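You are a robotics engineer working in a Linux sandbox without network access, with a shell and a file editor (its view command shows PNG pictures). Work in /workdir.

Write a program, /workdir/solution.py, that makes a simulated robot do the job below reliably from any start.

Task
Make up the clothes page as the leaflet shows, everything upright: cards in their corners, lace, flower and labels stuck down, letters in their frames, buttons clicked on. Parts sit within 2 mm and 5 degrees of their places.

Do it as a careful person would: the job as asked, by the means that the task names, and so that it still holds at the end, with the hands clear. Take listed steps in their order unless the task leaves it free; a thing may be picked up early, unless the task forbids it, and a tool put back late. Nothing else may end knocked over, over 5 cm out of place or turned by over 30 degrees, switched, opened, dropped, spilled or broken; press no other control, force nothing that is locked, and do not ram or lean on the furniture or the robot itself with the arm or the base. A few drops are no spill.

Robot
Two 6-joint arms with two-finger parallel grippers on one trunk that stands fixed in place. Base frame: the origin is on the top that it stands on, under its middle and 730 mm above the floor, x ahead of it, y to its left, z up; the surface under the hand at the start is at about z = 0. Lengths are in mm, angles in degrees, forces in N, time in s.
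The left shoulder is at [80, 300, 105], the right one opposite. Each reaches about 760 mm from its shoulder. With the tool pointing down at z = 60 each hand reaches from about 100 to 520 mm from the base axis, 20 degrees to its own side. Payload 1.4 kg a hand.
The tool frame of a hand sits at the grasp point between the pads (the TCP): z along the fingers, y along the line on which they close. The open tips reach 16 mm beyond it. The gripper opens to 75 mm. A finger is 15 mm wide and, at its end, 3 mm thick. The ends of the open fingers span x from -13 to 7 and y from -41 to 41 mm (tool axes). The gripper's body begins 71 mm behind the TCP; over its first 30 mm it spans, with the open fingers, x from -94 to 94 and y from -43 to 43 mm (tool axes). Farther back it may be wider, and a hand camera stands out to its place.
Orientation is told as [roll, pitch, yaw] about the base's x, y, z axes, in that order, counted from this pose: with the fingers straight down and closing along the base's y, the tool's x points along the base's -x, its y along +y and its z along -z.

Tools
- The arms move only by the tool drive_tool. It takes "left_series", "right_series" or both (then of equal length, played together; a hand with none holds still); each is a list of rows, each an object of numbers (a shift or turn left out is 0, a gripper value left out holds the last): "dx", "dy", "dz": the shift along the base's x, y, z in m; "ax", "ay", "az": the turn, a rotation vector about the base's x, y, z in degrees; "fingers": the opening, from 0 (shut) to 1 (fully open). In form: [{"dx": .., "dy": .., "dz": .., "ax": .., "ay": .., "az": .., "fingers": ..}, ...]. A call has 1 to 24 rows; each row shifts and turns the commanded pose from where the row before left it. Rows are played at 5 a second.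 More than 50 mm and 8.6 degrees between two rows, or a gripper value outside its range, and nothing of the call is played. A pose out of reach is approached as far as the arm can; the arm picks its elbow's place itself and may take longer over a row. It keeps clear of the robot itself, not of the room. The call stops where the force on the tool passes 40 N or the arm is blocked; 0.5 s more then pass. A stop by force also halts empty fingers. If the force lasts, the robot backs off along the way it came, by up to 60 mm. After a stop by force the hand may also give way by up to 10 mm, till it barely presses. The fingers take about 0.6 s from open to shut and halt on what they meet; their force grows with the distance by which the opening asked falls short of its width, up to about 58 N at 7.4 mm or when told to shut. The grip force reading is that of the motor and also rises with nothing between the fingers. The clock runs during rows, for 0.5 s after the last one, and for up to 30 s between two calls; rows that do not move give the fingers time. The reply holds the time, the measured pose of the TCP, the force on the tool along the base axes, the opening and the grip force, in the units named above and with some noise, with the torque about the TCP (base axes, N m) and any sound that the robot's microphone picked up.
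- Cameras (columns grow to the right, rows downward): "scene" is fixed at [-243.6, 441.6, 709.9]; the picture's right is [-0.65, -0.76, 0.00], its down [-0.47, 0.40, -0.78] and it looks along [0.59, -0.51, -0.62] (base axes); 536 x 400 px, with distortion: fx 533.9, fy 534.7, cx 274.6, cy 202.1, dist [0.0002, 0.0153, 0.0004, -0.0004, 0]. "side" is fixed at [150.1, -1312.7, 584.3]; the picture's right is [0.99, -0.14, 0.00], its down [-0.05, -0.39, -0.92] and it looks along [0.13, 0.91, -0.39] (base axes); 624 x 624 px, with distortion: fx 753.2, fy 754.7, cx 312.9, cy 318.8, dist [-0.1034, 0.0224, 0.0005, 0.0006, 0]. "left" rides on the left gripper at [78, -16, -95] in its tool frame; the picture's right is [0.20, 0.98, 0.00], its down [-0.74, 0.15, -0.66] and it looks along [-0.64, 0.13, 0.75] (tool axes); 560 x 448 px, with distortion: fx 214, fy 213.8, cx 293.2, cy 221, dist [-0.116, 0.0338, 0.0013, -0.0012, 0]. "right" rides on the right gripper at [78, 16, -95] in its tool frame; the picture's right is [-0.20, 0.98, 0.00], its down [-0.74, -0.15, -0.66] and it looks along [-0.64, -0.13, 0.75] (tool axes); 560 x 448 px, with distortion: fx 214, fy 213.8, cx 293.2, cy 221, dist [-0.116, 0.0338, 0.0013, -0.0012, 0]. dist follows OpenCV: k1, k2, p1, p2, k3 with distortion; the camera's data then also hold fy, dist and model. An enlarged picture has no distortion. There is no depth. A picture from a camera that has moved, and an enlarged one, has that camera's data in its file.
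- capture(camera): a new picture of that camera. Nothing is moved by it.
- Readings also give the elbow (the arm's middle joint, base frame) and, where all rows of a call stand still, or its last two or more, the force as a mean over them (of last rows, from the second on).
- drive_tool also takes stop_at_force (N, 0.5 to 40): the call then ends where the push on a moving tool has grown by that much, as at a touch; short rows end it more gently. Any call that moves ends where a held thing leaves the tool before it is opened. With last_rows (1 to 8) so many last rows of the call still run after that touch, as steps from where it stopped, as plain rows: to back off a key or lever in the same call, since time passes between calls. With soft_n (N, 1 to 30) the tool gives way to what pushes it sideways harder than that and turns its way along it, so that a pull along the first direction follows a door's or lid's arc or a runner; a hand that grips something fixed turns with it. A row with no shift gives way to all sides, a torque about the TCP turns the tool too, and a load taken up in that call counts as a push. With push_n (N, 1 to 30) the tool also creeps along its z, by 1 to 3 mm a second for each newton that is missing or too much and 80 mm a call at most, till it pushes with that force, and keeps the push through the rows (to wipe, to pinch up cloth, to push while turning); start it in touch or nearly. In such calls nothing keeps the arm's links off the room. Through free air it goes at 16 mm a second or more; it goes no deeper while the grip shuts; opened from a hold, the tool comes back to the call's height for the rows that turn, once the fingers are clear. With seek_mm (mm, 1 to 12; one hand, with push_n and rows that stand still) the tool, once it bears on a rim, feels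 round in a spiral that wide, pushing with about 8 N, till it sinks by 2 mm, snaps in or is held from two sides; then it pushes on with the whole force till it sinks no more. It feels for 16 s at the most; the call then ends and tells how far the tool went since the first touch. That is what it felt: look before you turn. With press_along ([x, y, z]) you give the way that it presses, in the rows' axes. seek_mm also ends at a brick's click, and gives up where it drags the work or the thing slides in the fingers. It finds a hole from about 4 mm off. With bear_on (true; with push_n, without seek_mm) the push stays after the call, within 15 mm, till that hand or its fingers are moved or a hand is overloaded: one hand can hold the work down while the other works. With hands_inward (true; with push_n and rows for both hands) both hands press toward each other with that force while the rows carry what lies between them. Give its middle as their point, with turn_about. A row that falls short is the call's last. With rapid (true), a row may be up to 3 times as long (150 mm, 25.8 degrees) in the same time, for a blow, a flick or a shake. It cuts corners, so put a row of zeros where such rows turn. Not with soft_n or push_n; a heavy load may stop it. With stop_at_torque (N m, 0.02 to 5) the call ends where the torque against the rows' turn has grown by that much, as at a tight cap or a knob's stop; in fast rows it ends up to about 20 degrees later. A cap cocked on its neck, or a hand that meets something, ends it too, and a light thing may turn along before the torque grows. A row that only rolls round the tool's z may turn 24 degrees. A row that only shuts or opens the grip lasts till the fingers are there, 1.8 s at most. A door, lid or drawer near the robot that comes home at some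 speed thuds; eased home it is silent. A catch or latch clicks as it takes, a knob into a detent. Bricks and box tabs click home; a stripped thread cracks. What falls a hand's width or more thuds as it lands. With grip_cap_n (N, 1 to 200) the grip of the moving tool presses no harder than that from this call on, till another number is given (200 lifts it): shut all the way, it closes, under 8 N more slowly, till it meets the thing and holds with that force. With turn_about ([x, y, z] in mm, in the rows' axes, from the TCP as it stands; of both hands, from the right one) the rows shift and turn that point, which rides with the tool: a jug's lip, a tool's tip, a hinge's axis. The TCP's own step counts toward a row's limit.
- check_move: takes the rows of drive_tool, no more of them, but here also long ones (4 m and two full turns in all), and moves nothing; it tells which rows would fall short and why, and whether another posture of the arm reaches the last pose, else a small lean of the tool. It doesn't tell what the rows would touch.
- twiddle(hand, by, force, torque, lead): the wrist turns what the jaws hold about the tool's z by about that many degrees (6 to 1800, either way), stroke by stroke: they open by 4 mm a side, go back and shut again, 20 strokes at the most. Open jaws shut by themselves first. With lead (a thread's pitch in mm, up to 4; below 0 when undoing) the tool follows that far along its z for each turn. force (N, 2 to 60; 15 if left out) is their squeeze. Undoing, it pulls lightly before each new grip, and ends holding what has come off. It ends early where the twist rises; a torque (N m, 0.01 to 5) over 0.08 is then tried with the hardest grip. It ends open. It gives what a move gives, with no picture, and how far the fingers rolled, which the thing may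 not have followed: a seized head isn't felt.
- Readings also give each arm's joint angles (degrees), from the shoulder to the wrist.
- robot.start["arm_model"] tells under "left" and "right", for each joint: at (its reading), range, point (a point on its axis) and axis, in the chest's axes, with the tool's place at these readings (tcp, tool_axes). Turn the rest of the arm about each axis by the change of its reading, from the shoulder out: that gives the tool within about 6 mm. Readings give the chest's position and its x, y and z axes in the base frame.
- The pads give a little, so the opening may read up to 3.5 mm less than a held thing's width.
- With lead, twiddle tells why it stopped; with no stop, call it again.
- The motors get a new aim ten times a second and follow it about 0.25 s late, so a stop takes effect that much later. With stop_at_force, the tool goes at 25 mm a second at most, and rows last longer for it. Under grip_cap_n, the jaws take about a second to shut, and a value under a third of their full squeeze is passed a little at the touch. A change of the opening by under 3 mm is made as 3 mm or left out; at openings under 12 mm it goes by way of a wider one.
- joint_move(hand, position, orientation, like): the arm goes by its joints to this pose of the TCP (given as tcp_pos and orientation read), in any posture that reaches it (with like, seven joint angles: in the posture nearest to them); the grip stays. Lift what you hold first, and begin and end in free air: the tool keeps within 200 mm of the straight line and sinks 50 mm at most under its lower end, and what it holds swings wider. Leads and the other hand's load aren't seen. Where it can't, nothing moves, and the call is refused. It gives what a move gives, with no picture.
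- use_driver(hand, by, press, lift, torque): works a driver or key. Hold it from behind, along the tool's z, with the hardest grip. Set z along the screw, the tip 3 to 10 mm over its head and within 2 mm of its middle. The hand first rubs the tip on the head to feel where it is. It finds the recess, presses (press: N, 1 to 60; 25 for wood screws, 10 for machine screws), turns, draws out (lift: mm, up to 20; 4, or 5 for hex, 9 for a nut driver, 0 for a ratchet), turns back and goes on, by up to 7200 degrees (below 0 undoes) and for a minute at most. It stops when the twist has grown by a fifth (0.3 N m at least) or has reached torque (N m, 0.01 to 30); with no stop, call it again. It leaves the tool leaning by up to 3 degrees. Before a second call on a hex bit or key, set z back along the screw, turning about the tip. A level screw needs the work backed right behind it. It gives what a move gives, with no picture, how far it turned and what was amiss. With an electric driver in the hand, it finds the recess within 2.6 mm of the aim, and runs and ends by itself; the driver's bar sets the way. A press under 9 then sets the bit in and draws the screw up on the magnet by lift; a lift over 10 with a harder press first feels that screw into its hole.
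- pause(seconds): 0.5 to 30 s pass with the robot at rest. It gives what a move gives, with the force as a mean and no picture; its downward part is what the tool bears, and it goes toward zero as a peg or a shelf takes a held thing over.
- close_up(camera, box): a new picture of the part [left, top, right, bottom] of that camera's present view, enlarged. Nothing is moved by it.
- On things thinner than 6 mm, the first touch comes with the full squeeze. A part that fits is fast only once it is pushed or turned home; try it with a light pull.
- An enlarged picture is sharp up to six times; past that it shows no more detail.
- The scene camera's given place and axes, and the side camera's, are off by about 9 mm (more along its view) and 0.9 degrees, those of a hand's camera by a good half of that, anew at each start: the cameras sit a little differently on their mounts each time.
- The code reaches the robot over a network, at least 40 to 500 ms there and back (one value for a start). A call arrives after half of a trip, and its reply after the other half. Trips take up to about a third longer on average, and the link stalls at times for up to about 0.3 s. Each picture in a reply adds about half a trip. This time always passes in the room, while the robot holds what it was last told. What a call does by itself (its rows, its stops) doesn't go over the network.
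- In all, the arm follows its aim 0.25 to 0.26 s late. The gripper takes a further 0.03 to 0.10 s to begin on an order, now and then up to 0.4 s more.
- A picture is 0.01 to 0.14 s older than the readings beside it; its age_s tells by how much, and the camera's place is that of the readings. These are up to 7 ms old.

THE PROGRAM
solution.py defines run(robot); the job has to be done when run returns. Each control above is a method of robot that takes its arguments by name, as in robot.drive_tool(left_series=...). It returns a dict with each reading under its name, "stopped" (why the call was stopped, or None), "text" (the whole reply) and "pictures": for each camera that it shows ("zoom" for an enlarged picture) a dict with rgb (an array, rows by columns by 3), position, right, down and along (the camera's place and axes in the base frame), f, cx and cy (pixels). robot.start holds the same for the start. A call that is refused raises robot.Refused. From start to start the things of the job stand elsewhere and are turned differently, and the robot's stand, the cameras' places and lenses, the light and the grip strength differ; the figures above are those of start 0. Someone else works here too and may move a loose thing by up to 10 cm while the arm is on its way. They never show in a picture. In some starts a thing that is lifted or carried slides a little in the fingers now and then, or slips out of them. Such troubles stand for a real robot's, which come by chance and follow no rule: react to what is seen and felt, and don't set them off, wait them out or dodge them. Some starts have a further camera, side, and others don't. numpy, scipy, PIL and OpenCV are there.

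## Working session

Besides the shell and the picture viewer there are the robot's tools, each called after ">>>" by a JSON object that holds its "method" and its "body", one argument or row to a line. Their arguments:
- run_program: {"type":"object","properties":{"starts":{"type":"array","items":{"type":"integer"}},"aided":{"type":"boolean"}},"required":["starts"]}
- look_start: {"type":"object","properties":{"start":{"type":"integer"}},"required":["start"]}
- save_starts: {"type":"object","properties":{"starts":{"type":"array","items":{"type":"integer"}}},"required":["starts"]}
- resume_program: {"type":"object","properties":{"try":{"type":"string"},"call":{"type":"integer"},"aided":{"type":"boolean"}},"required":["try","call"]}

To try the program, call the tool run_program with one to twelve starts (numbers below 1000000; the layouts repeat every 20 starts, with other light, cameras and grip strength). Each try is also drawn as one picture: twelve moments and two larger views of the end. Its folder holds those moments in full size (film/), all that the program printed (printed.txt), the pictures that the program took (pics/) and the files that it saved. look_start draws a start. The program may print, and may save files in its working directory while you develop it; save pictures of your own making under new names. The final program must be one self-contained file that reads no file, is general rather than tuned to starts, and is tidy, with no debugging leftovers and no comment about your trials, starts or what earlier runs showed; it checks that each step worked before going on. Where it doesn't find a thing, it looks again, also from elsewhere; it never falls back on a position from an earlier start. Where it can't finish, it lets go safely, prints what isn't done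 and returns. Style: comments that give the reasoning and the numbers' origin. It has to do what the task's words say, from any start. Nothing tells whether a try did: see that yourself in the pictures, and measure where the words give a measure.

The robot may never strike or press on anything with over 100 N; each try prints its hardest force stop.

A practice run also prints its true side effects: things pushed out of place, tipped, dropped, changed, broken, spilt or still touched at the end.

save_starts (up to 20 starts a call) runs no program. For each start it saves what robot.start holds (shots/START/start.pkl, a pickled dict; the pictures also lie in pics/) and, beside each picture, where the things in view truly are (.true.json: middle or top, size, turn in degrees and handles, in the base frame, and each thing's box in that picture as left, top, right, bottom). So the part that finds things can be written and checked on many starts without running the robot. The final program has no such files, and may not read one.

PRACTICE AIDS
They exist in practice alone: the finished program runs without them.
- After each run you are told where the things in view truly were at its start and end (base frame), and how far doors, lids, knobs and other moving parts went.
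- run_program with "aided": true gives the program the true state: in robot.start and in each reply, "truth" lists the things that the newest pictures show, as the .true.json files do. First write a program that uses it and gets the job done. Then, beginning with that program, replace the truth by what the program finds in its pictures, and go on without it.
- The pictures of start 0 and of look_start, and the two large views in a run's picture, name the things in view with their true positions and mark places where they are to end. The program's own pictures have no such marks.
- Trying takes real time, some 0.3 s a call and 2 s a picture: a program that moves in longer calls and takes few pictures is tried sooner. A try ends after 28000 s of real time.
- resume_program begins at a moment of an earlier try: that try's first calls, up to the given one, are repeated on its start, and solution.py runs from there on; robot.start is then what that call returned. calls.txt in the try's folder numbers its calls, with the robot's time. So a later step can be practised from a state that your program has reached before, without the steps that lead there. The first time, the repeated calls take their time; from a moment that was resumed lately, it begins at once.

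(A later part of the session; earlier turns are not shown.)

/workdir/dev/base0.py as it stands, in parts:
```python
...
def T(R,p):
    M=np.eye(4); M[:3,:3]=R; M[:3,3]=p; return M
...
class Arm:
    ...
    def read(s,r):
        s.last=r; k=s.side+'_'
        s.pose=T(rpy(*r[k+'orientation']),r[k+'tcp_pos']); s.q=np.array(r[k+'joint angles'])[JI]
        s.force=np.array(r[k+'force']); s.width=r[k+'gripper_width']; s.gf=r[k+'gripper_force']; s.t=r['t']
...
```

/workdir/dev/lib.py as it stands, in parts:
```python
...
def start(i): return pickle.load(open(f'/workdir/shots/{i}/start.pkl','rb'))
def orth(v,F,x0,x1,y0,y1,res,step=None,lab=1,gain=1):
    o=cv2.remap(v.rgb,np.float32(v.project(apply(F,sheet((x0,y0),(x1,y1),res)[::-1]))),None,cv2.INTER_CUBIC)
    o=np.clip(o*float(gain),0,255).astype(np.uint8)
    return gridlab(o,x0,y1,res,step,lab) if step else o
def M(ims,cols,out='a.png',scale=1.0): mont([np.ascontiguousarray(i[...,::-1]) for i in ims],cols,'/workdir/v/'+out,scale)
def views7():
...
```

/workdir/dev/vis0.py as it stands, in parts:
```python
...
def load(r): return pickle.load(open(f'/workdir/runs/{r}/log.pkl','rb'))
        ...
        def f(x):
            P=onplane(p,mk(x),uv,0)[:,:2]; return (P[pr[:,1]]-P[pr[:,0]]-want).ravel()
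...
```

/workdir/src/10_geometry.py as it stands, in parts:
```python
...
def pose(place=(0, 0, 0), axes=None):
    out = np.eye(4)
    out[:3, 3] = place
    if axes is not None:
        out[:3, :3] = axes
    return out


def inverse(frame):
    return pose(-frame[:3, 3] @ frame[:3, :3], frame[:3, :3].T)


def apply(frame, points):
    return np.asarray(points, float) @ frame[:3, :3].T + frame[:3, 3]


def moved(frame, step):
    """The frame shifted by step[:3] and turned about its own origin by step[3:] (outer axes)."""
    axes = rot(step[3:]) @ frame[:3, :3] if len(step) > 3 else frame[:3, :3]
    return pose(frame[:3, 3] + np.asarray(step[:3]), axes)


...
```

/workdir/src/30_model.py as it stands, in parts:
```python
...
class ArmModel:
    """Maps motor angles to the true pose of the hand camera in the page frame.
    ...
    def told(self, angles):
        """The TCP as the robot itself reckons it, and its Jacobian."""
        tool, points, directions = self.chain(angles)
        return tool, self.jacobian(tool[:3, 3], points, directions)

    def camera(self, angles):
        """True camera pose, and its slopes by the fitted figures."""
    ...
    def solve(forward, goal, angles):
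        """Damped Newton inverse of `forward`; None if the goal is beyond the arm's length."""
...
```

View /workdir/start0/pics/000_scene.png

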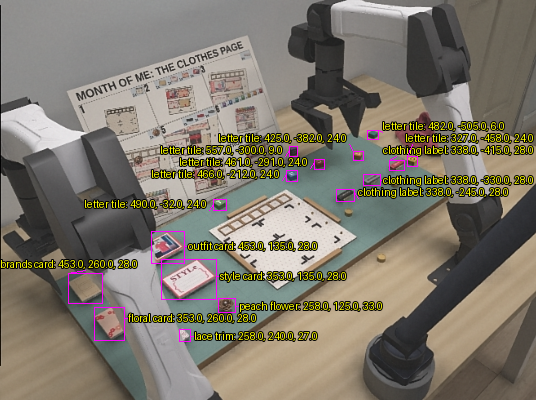

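```bash
cd /workdir && cat > /tmp/t.py <<'E'
exec(open('/workdir/dev/lib.py').read())
V,models=views7()
M([V[k].rgb for k in (1,3,5,7,9,70,72,74,76)],3)
for k in V: print(k,V[k].e['side'][0],V[k].e['tag'],V[k].n,V[k].e['box'] and np.round(V[k].e['box']),V[k].e['width'],end=' | ')
E
python /tmp/t.py; cat mont.py; sed -n 1,40p dev/vis0.py
```

```text
1 r n 174 None 74.9 | 3 r tips 133 [207. 125. 393. 275.] 74.9 | 5 r tips 30 [253. 163. 347. 237.] 38.0 | 7 r tips 31 [253. 163. 347. 237.] 19.0 | 9 r tips 29 [253. 163. 347. 237.] 8.0 | 12 r n 183 None 74.9 | 13 r stud 11 [158. 139. 251. 214.] 74.9 | 14 r br 23 [321.  82. 433. 172.] 74.9 | 15 r frame 17 [242. 189. 336. 263.] 74.9 | 17 r n 113 None 74.9 | 18 r stud 9 [145.  79. 238. 154.] 74.9 | 19 r br 19 [313.  47. 425. 137.] 74.9 | 20 r frame 14 [212. 112. 324. 201.] 74.9 | 22 r n 0 None 74.9 | 23 r leaf 0 [235. 169. 375. 281.] 74.9 | 24 r leaf 0 [258. 188. 352. 262.] 74.9 | 26 r n 150 None 74.9 | 27 r label 0 [194. 114. 334. 226.] 74.9 | 28 r button 0 [253.  55. 346. 129.] 74.9 | 30 r n 0 None 74.9 | 31 r label 0 [298.  96. 438. 208.] 74.9 | 32 r label 0 [172. 119. 312. 231.] 74.9 | 34 r n 0 None 74.9 | 35 r label 0 [190.  67. 377. 217.] 74.9 | 37 r n 0 None 74.9 | 38 r label 17 [174. 114. 314. 226.] 74.9 | 39 r button 11 [276. 134. 369. 209.] 74.9 | 41 r n 0 None 74.9 | 42 r tile 0 [240.  70. 333. 145.] 74.9 | 43 r tile 0 [252. 171. 345. 246.] 74.9 | 45 r n 146 None 74.9 | 47 l n 93 None 74.9 | 48 l flower 0 [155.  32. 267. 122.] 74.9 | 49 l lace 0 [293.  42. 479. 191.] 74.9 | 51 l n 79 None 74.9 | 52 l flower 0 [237.  87. 377. 199.] 74.9 | 54 l n 0 None 74.9 | 55 l lace 0 [213.  92. 400. 241.] 74.9 | 57 l n 0 None 74.9 | 58 l card 0 [201.  63. 425. 242.] 74.9 | 60 l n 44 None 74.9 | 61 l card 0 [124.  21. 310. 170.] 74.9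 | 62 l card 0 [282.  56. 469. 205.] 74.9 | 64 l n 0 None 74.9 | 65 l card 0 [123.  37. 310. 186.] 74.9 | 66 l card 0 [300.  77. 486. 227.] 74.9 | 68 l n 222 None 74.9 | 70 l tips 114 [197. 125. 383. 275.] 74.9 | 72 l tips 29 [243. 163. 337. 237.] 38.0 | 74 l tips 24 [243. 163. 337. 237.] 19.0 | 76 l tips 28 [243. 163. 337. 237.] 8.0 | 79 l n 33 None 74.9 | 81 r n 215 None 74.9 | 82 l finger 0 [196. 245. 336. 357.] 74.9 | 83 l finger 0 [222. 240. 315. 314.] 74.9 | 85 r n 188 None 74.9 | 86 l finger 0 [196. 245. 336. 357.] 74.9 | 87 l finger 0 [222. 240. 315. 314.] 74.9 | import sys, cv2, numpy as np
def mont(files, cols, out, scale=1.0, label=True):
    ims=[cv2.imread(f) if isinstance(f,str) else f for f in files]
    ims=[cv2.resize(i,None,fx=scale,fy=scale,interpolation=cv2.INTER_AREA if scale<1 else cv2.INTER_CUBIC) for i in ims]
    h=max(i.shape[0] for i in ims); w=max(i.shape[1] for i in ims)
    rows=(len(ims)+cols-1)//cols
    o=np.zeros((rows*h,cols*w,3),np.uint8)
    for k,i in enumerate(ims):
        i=np.ascontiguousarray(i)
        if label and isinstance(files[k],str): cv2.putText(i,files[k].split('/')[-1][:-4],(3,12),0,0.4,(0,255,255),1)
        o[k//cols*h:k//cols*h+i.shape[0],k%cols*w:k%cols*w+i.shape[1]]=i
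    cv2.imwrite(out,o)
if __name__=='__main__':
    mont(sys.argv[4:],int(sys.argv[2]),sys.argv[1],float(sys.argv[3]))
import sys; sys.path[:0]=['/workdir/dev','/workdir']
from base0 import *
from mont import mont
from scipy.optimize import least_squares
def campose(p):
    R=Rot.from_matrix(np.c_[p['right'],p['down'],p['along']]).as_matrix()
    return T(R,p['position'])
def KD(p): return np.array([[p['f'],0,p['cx']-.5],[0,p.get('fy',p['f']),p['cy']-.5],[0,0,1.]]),np.array(p.get('dist',np.zeros(5)),float)
def proj(p,C,P):
    P=np.asarray(P,float); d=(P-C[:3,3])@C[:3,:3]; z=np.maximum(d[...,2],1e-3); x=d[...,0]/z; y=d[...,1]/z
    if 'dist' in p:
        k1,k2,p1,p2,k3=p['dist']; r2=x*x+y*y; g=1+k1*r2+k2*r2*r2
        x,y=x*g+2*p1*x*y+p2*(r2+2*x*x),y*g+p1*(r2+2*y*y)+2*p2*x*y
    return np.stack([p['cx']-.5+p['f']*x,p['cy']-.5+p.get('fy',p['f'])*y],-1)
def norm(p,uv):
    K,D=KD(p); return cv2.undistortPointsIter(np.asarray(uv,float).reshape(-1,1,2),K,D,None,None,(3,50,1e-10)).reshape(-1,2)
def onplane(p,C,uv,z):
    n=norm(p,uv); d=np.c_[n,np.ones(len(n))]@C[:3,:3].T
    return C[:3,3]+d*((z-C[2,3])/d[:,2])[:,None]
def ortho(p,C,u0,u1,v0,v1,z,res,img=None):
    # frame X right, Y up
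    U,V=np.meshgrid(u0+res*np.arange(int(round((u1-u0)/res))+1),v1-res*np.arange(int(round((v1-v0)/res))+1))
    uv=np.clip(proj(p,C,np.stack([U,V,U*0+z],-1)),-1e4,1e4).astype(np.float32)
    im=p['rgb'] if img is None else img
    m=(uv[...,0]>1)&(uv[...,0]<im.shape[1]-2)&(uv[...,1]>1)&(uv[...,1]<im.shape[0]-2)
    return cv2.remap(im,uv[...,0],uv[...,1],cv2.INTER_CUBIC),m
def pageT(x,y,z): return T(rv([0,0,-90]),[x,y,z])
def inv(M): return np.linalg.inv(M)
def exp(x): return T(rv(x[3:]),x[:3])
def save(f,rgb): cv2.imwrite('/workdir/v/'+f,np.clip(rgb,0,255).astype(np.uint8)[...,::-1] if rgb.ndim==3 else np.clip(rgb,0,255).astype(np.uint8))
def load(r): return pickle.load(open(f'/workdir/runs/{r}/log.pkl','rb'))
DOTS=np.array([(-92.5-4.5*(k%2)+9*i,99-9*k,0) for k in range(23) for i in range(23) if -92.5-4.5*(k%2)+9*i<99],float)
def rects():
    R=[]
    for cx in (-56.5,29.5):
        for cy in (26.5,-53.5):
            for sx in(-1,1):
                for sy in(-1,1):
                    R.append((cx+sx*40,cy+sy*24.5,1.5,7,0)); R.append((cx+sx*34.5,cy+sy*30.5,7,1.5,0))
    R+=[(0,80+11,87.5,1.5,1),(0,80-11,87.5,1.5,1)]+[(-62.5+25*i,80,2.6,11,1) for i in range(6)]+[(-86,80,1.5,11,1),(86,80,1.5,11,1)]
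```

View /workdir/v/a.png

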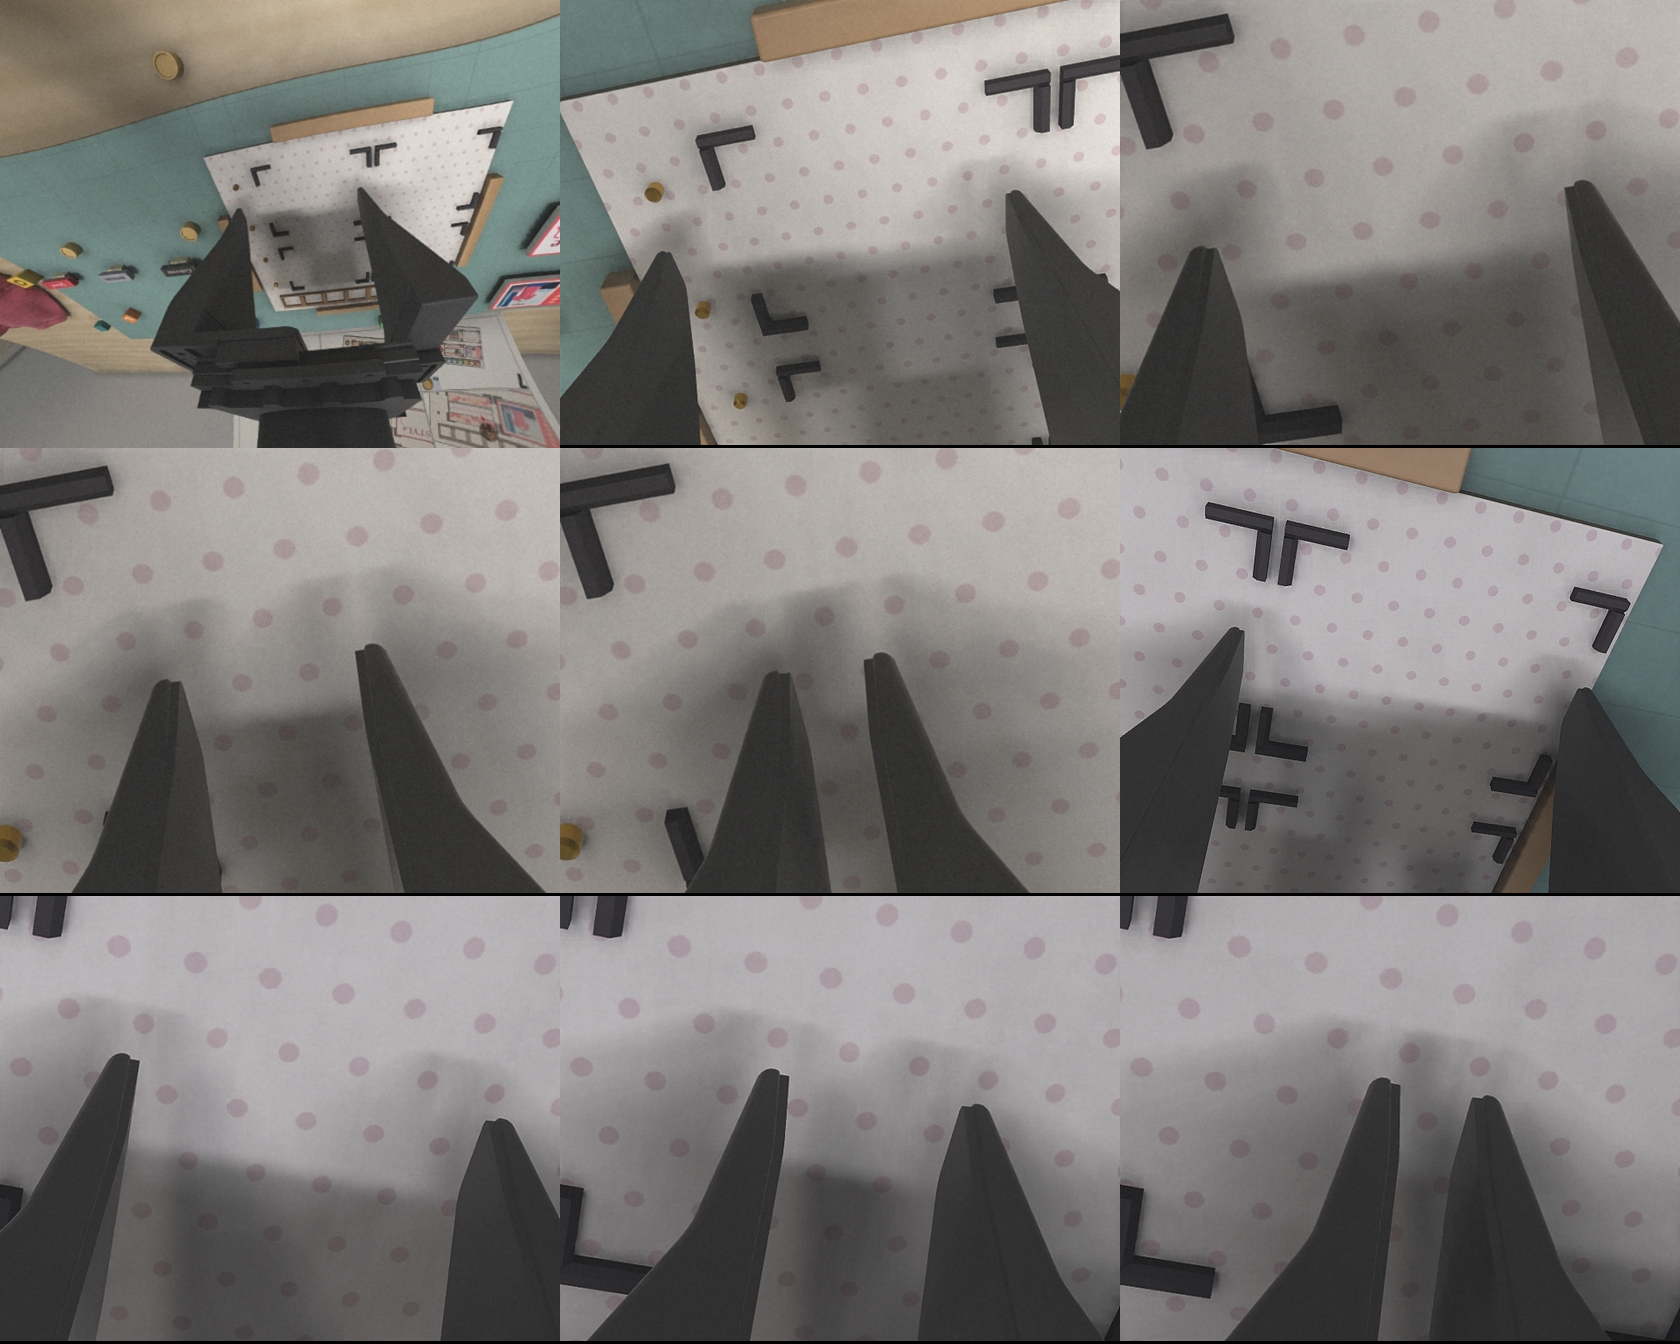

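```bash
cd /workdir && cat > /tmp/t.py <<'E'
exec(open('/workdir/dev/lib.py').read())
V,models=views7()
M([V[k].rgb for k in (27,31,32,35,28,39,42,43,48,52,49,55,58,61,62,65,66,15,13,24)],4,scale=0.85)
E
python /tmp/t.py
```

```text
(no output)
```

View /workdir/v/a.png

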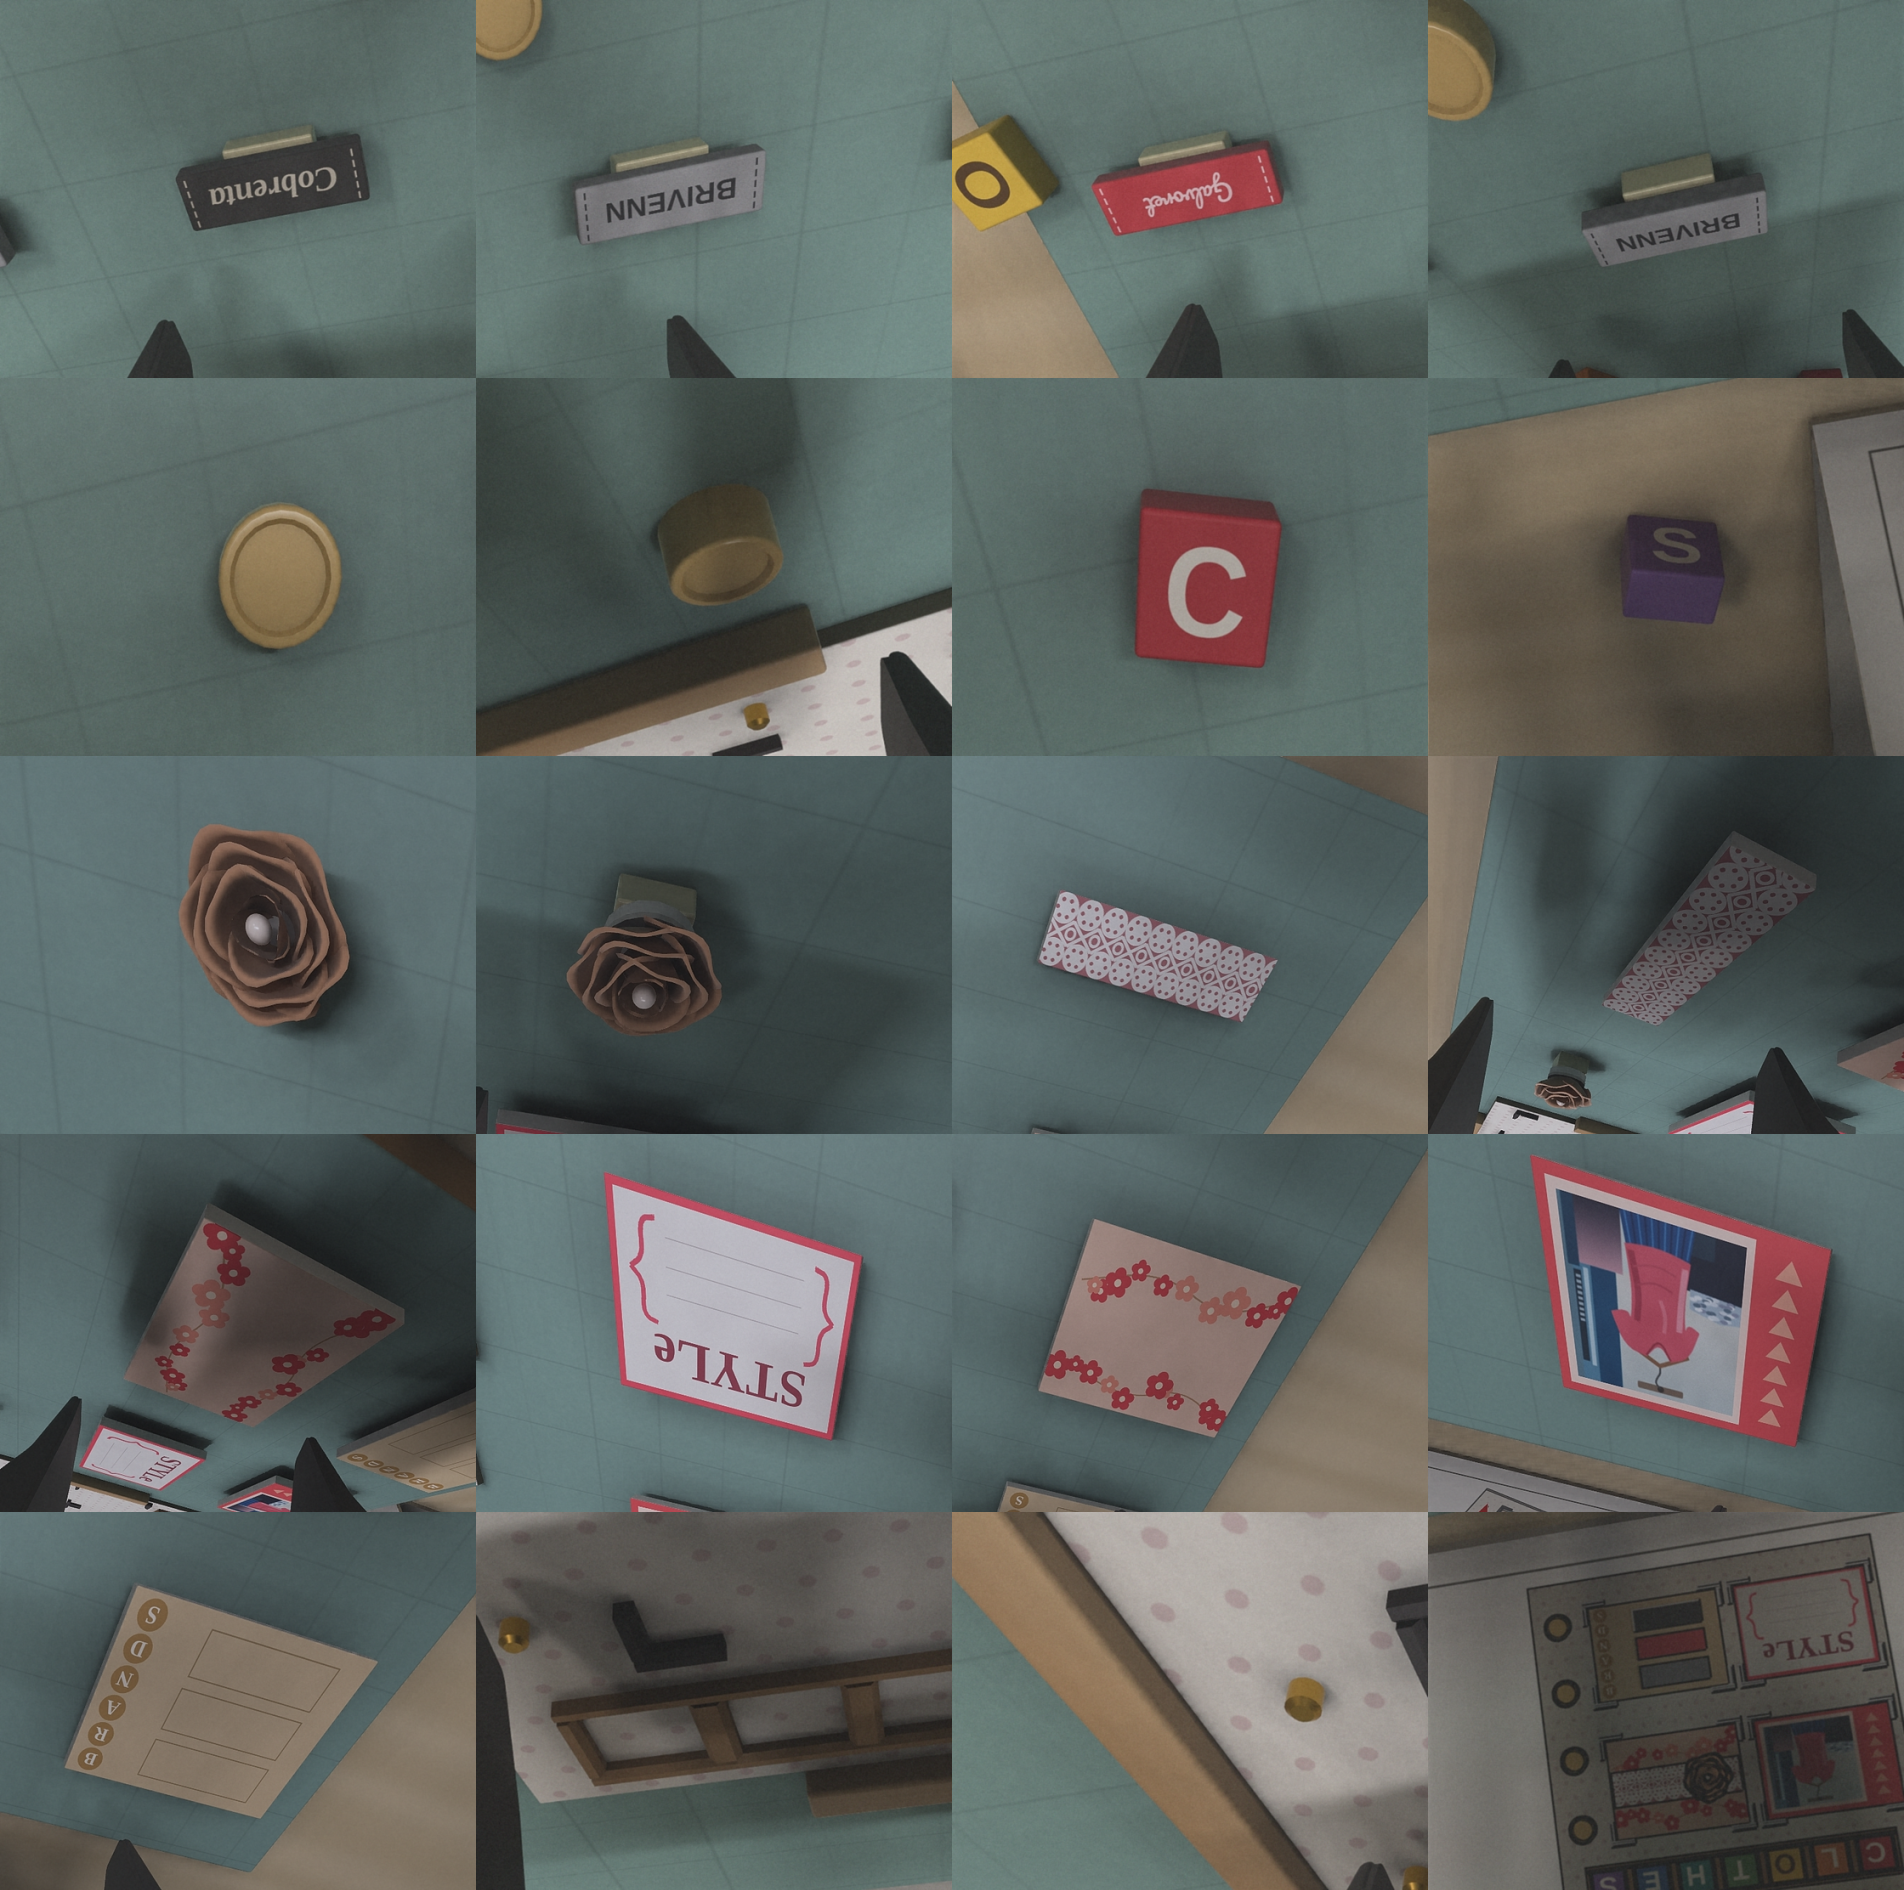

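```bash
cd /workdir && cat > /tmp/t.py <<'E'
exec(open('/workdir/dev/lib.py').read())
V,models=views7()
ims=[]
for k in (5,7,72,74):
    v=V[k]; m=models[v.e['side']]
    F=v.camera@inverse(m.mount@moved(np.eye(4),m.errors[14:]))@pose((0,0,16))
    w=v.e['width']
    # plane x=6: axes y,z
    P=F@pose((6,0,0),np.array([[0,0,-1.],[1,0,0],[0,-1,0]]))
    ims.append(orth(v,P,-28,28,-26,6,0.06,2,2,gain=1.6))
for s in models: print(s,models[s].errors)
m=models['right']
for k,kr in ((82,81),(86,85)):
    v=V[k]; v.camera=V[79].camera
    F=V[kr].camera@inverse(m.mount@moved(np.eye(4),m.errors[14:]))@pose((0,0,16))
    print(apply(inverse(F),v.camera[:3,3]))
    if k==82:
        for y in (-37.5,40.5):
            P=F@pose((0,y,0),np.array([[1.,0,0],[0,0,1],[0,-1,0]]))
            ims.append(orth(v,P,-42,14,-4,34,0.06,2,2,gain=2.2))
M(ims,2)
M([np.clip(V[k].rgb*1.8,0,255).astype(np.uint8) for k in (79,82,83,86,87)],3,'b.png')
E
python /tmp/t.py
```

```text
right [-26.71  11.3   -6.28   0.18  -0.35  -0.31  -0.27  -0.37   0.3    3.9   -1.21  -1.09  -0.31  -0.31  -4.37  -1.8   -2.75   0.11   0.25   0.33]
left [-27.92  13.87  -9.94   0.58   1.05   0.67  -0.4    0.34  -0.04   4.22  -2.81   1.62  -0.17  -0.32  -1.03   1.19  -2.64   0.5    0.19   0.13]
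[ 16.87 284.06 -39.34]
[-239.85  157.4   -45.55]
```

View /workdir/v/a.png

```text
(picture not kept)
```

View /workdir/v/b.png

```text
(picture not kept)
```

```bash
cd /workdir && cat > /tmp/t.py <<'E'
exec(open('/workdir/dev/lib.py').read())
import re
for run,s in (('005_start0',0),('006_start0',0),('006_start3',3),('004_start3',3)):
    log=load(run); S=start(s)
    for side in ('left','right'):
        m=ArmModel(S,side); E=[];Tq=[]
        for e in log:
            if e.get('kind')!='move' or e['side']!=side: continue
            qc=m.solve(m.told,e['cmd'],e['q']); q=m.solve(m.told,e['pose'],e['q'])
            if qc is None: continue
            mm=re.search(side+r'_moment: \[(.*?)\]',e['text']); mo=np.array(eval(mm.group(1)))
            _,J=m.told(q); tau=J[:3].T@e['force']/1000/DEGREE+J[3:].T@mo
            E.append(q-qc);Tq.append(tau)
        if not E: continue
        E=np.array(E);Tq=np.array(Tq)
        fit=[np.polyfit(E[:,j]*DEGREE,Tq[:,j],1) for j in range(6)]
        print(run,side,len(E),'K',np.array(fit)[:,0],'zero at',np.array([-f[1]/f[0]/DEGREE for f in fit]),'corr',np.array([np.corrcoef(E[:,j],Tq[:,j])[0,1] for j in range(6)]))
print([e for e in log if e['kind']=='move'][3]['text'])
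print(m.low,m.high)
E
python /tmp/t.py; cat dev/e4.py; cat dev/e2.py
```

```text
005_start0 right 98 K [ -0.07  -4.03  26.6  -24.49   5.51   1.77] zero at [14.67  0.22 -0.2   0.15  0.25  0.28] corr [-0.   -0.21  0.69 -0.48  0.25  0.18]
006_start0 right 156 K [ 9.75  0.42 11.28 14.17  0.5   0.38] zero at [ 0.13 -2.33 -0.35  0.35 -1.25  0.55] corr [0.13 0.01 0.19 0.31 0.02 0.02]
006_start3 right 117 K [-0.69 10.24 -0.47  7.84 -0.48  3.07] zero at [-0.58 -0.06 11.7  -0.2   0.2  -0.18] corr [-0.01  0.14 -0.01  0.15 -0.01  0.09]
004_start3 left 48 K [  6.81  -3.56  16.37 -16.25  -1.53   1.83] zero at [-0.03  0.77 -0.71  0.35  0.27  0.4 ] corr [ 0.23 -0.2   0.51 -0.46 -0.13  0.42]
004_start3 right 49 K [  0.07  -8.31  15.39 -18.77   0.3   -0.02] zero at [-20.67   1.    -1.23   0.75   3.89  47.87] corr [ 0.01 -0.54  0.51 -0.5   0.03 -0.02]
t: 15.1
left_tcp_pos: [397.7, 295.5, 120.2]
left_orientation: [-0.4, 0.2, 0.1]
left_force: [0.1, 0.1, -0.3]
left_mean force: [-0.33, -0.13, 0.13]
left_moment: [-0.01, 0.03, 0.01]
left_gripper_width: 75.0
left_gripper_force: 0.2
left_joint angles: [0.5, 24.8, 0.0, 75.4, 80.0, 89.6, 0.6]
left_elbow: [191.1, 299.1, 344.9]
right_tcp_pos: [262.0, 39.6, 125.6]
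right_orientation: [7.2, -11.7, -19.8]
right_force: [0.0, -0.8, -0.4]
right_mean force: [0.58, 0.55, -0.06]
right_moment: [0.01, 0.02, 0.03]
right_gripper_width: 75.0
right_gripper_force: 0.0
right_joint angles: [57.2, 20.5, 0.0, 79.5, 70.2, 99.7, 75.5]
right_elbow: [121.0, -205.1, 351.9]
right joints allow a turn about the tool's z of: [40.0, -200.0]
chest position: [-0.0, -0.1, 105.2]
chest axes: [[1.0, 0.0, 0.0], [0.0, 1.0, 0.0], [0.0, 0.0, 1.0]]
[-148.  -88.    2.  -88.    2. -118.] [173. 118. 175.  88. 178. 118.]
def run(robot):
    log=[]
    L=Arm(robot,'left',log); R=Arm(robot,'right',log)
    import io,contextlib
    a=R; k=Kin(robot.start['arm_model'][a.side],np.array(robot.start['chest position']))
    def rowsto(Ms):
        rows=[];c=a.cmd.copy()
        for M in Ms:
            rows.append(dict(zip(('dx','dy','dz','ax','ay','az'),map(float,np.r_[(M[:3,3]-c[:3,3])/1000,rvec(M[:3,:3]@c[:3,:3].T)])))); c=M
        return rows
    def shot(tag): a.shot([200,70,400,230],tag=tag); log[-1]['cmd']=a.cmd.copy()
    Y=[t for t in robot.start['truth'] if t['name']=='style card'][0]['centre'][1]-205
    try:
      with contextlib.redirect_stdout(io.StringIO()):
        M=T(tool(90,10),[350,Y+10,70]); a.goto(M,step=40,astep=8); q0=k.ik(M,a.q)
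        for j in (3,4,0,2,1):
            D=np.array([0.9,1.3,1.3,0.9,0.9,0.9]); n=10
            a.drive(rowsto([M]+[k.fk(q0+D*(-1)**i*(1-i/n)) for i in range(n)]+[M]*3)); shot(('zero',j,0))
            e=np.eye(6)[j]
            if Y<-20:
                for s in list(range(1,13))+list(range(8,-10,-1)):
                    st=0.1 if j not in(1,2) else 0.13
                    a.drive(rowsto([k.fk(q0+e*s*st)])); shot(('step',j,s*st))
            else:
                qq=q0.copy(); r0=k.ik(a.pose,a.q)
                for sg in (1,-1):
                  for s in np.repeat([0.4,0.55,0.7,0.85,1.0,1.2,1.4],2)*(1.5 if j in (1,2) else 1):
                    qq[j]=q0[j]+(k.ik(a.pose,a.q)-r0)[j]
                    a.drive(rowsto([k.fk(qq+e*s*sg),k.fk(qq)])); shot(('pulse',j,s*sg))
    finally:
        pickle.dump(log,open('log.pkl','wb'))
def run(robot):
    log=[]
    L=Arm(robot,'left',log); R=Arm(robot,'right',log)
    rng=np.random.default_rng(1)
    import io,contextlib
    Y=[t for t in robot.start['truth'] if t['name']=='style card'][0]['centre'][1]-200
    try:
      with contextlib.redirect_stdout(io.StringIO()):
        for a,sg in ((R,1),(L,-1)):
            k=Kin(robot.start['arm_model'][a.side],np.array(robot.start['chest position']))
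            n=0
            while n<45:
                yaw=sg*rng.uniform(-60,125); tilt=rng.uniform(-20,30); roll=rng.uniform(-12,12); z=rng.uniform(75,130)
                Rm=tool(yaw,tilt,roll)
                look=Rm@np.array([-0.45,0,0.89]); c=Rm@np.array([78,0,-95])
                tgt=np.array([350+rng.uniform(-50,50),Y+rng.uniform(-50,50),21])
                s=(z+c[2]-21)/-look[2]
                p=tgt-look*s-c
                if p[0]>430 or p[0]<200: continue
                M=T(Rm,p)
                if k.margin(M)[0]<5: continue
                if abs(yaw-to_rpy(a.cmd[:3,:3])[2])>150: continue
                a.goto(M,step=40,astep=8,still=2); n+=1
                a.shot(tag='page'); a.shot([150,30,430,254],tag='page')
            a.goto(T(tool(0),[330,-sg*100,130]))
            if sg==1:
                a.goto(T(tool(0,10),[400,Y-130,130]),still=2); p=a.shot(tag='leaf')
                for v in (205,250): a.shot(boxat(305,v,5),tag='leaf')
                a.goto(T(tool(0,20),[430,Y-130,190]),still=2); p=a.shot(tag='leaf')
                for v in (170,200,230,270): a.shot(boxat(300,v,5),tag='leaf')
                a.goto(T(tool(0,20),[430,Y+0,190]),still=2); p=a.shot(tag='leaf')
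                for v in (200,270): a.shot(boxat(300,v,5),tag='leaf')
            else:
                a.goto(T(tool(0,20),[430,Y+130,190]),still=2); p=a.shot(tag='leaf')
                for v in (200,270): a.shot(boxat(290,v,5),tag='leaf')
            a.goto(T(tool(0),[300,-sg*300,130]))
    finally:
        pickle.dump(log,open('log.pkl','wb'))
```

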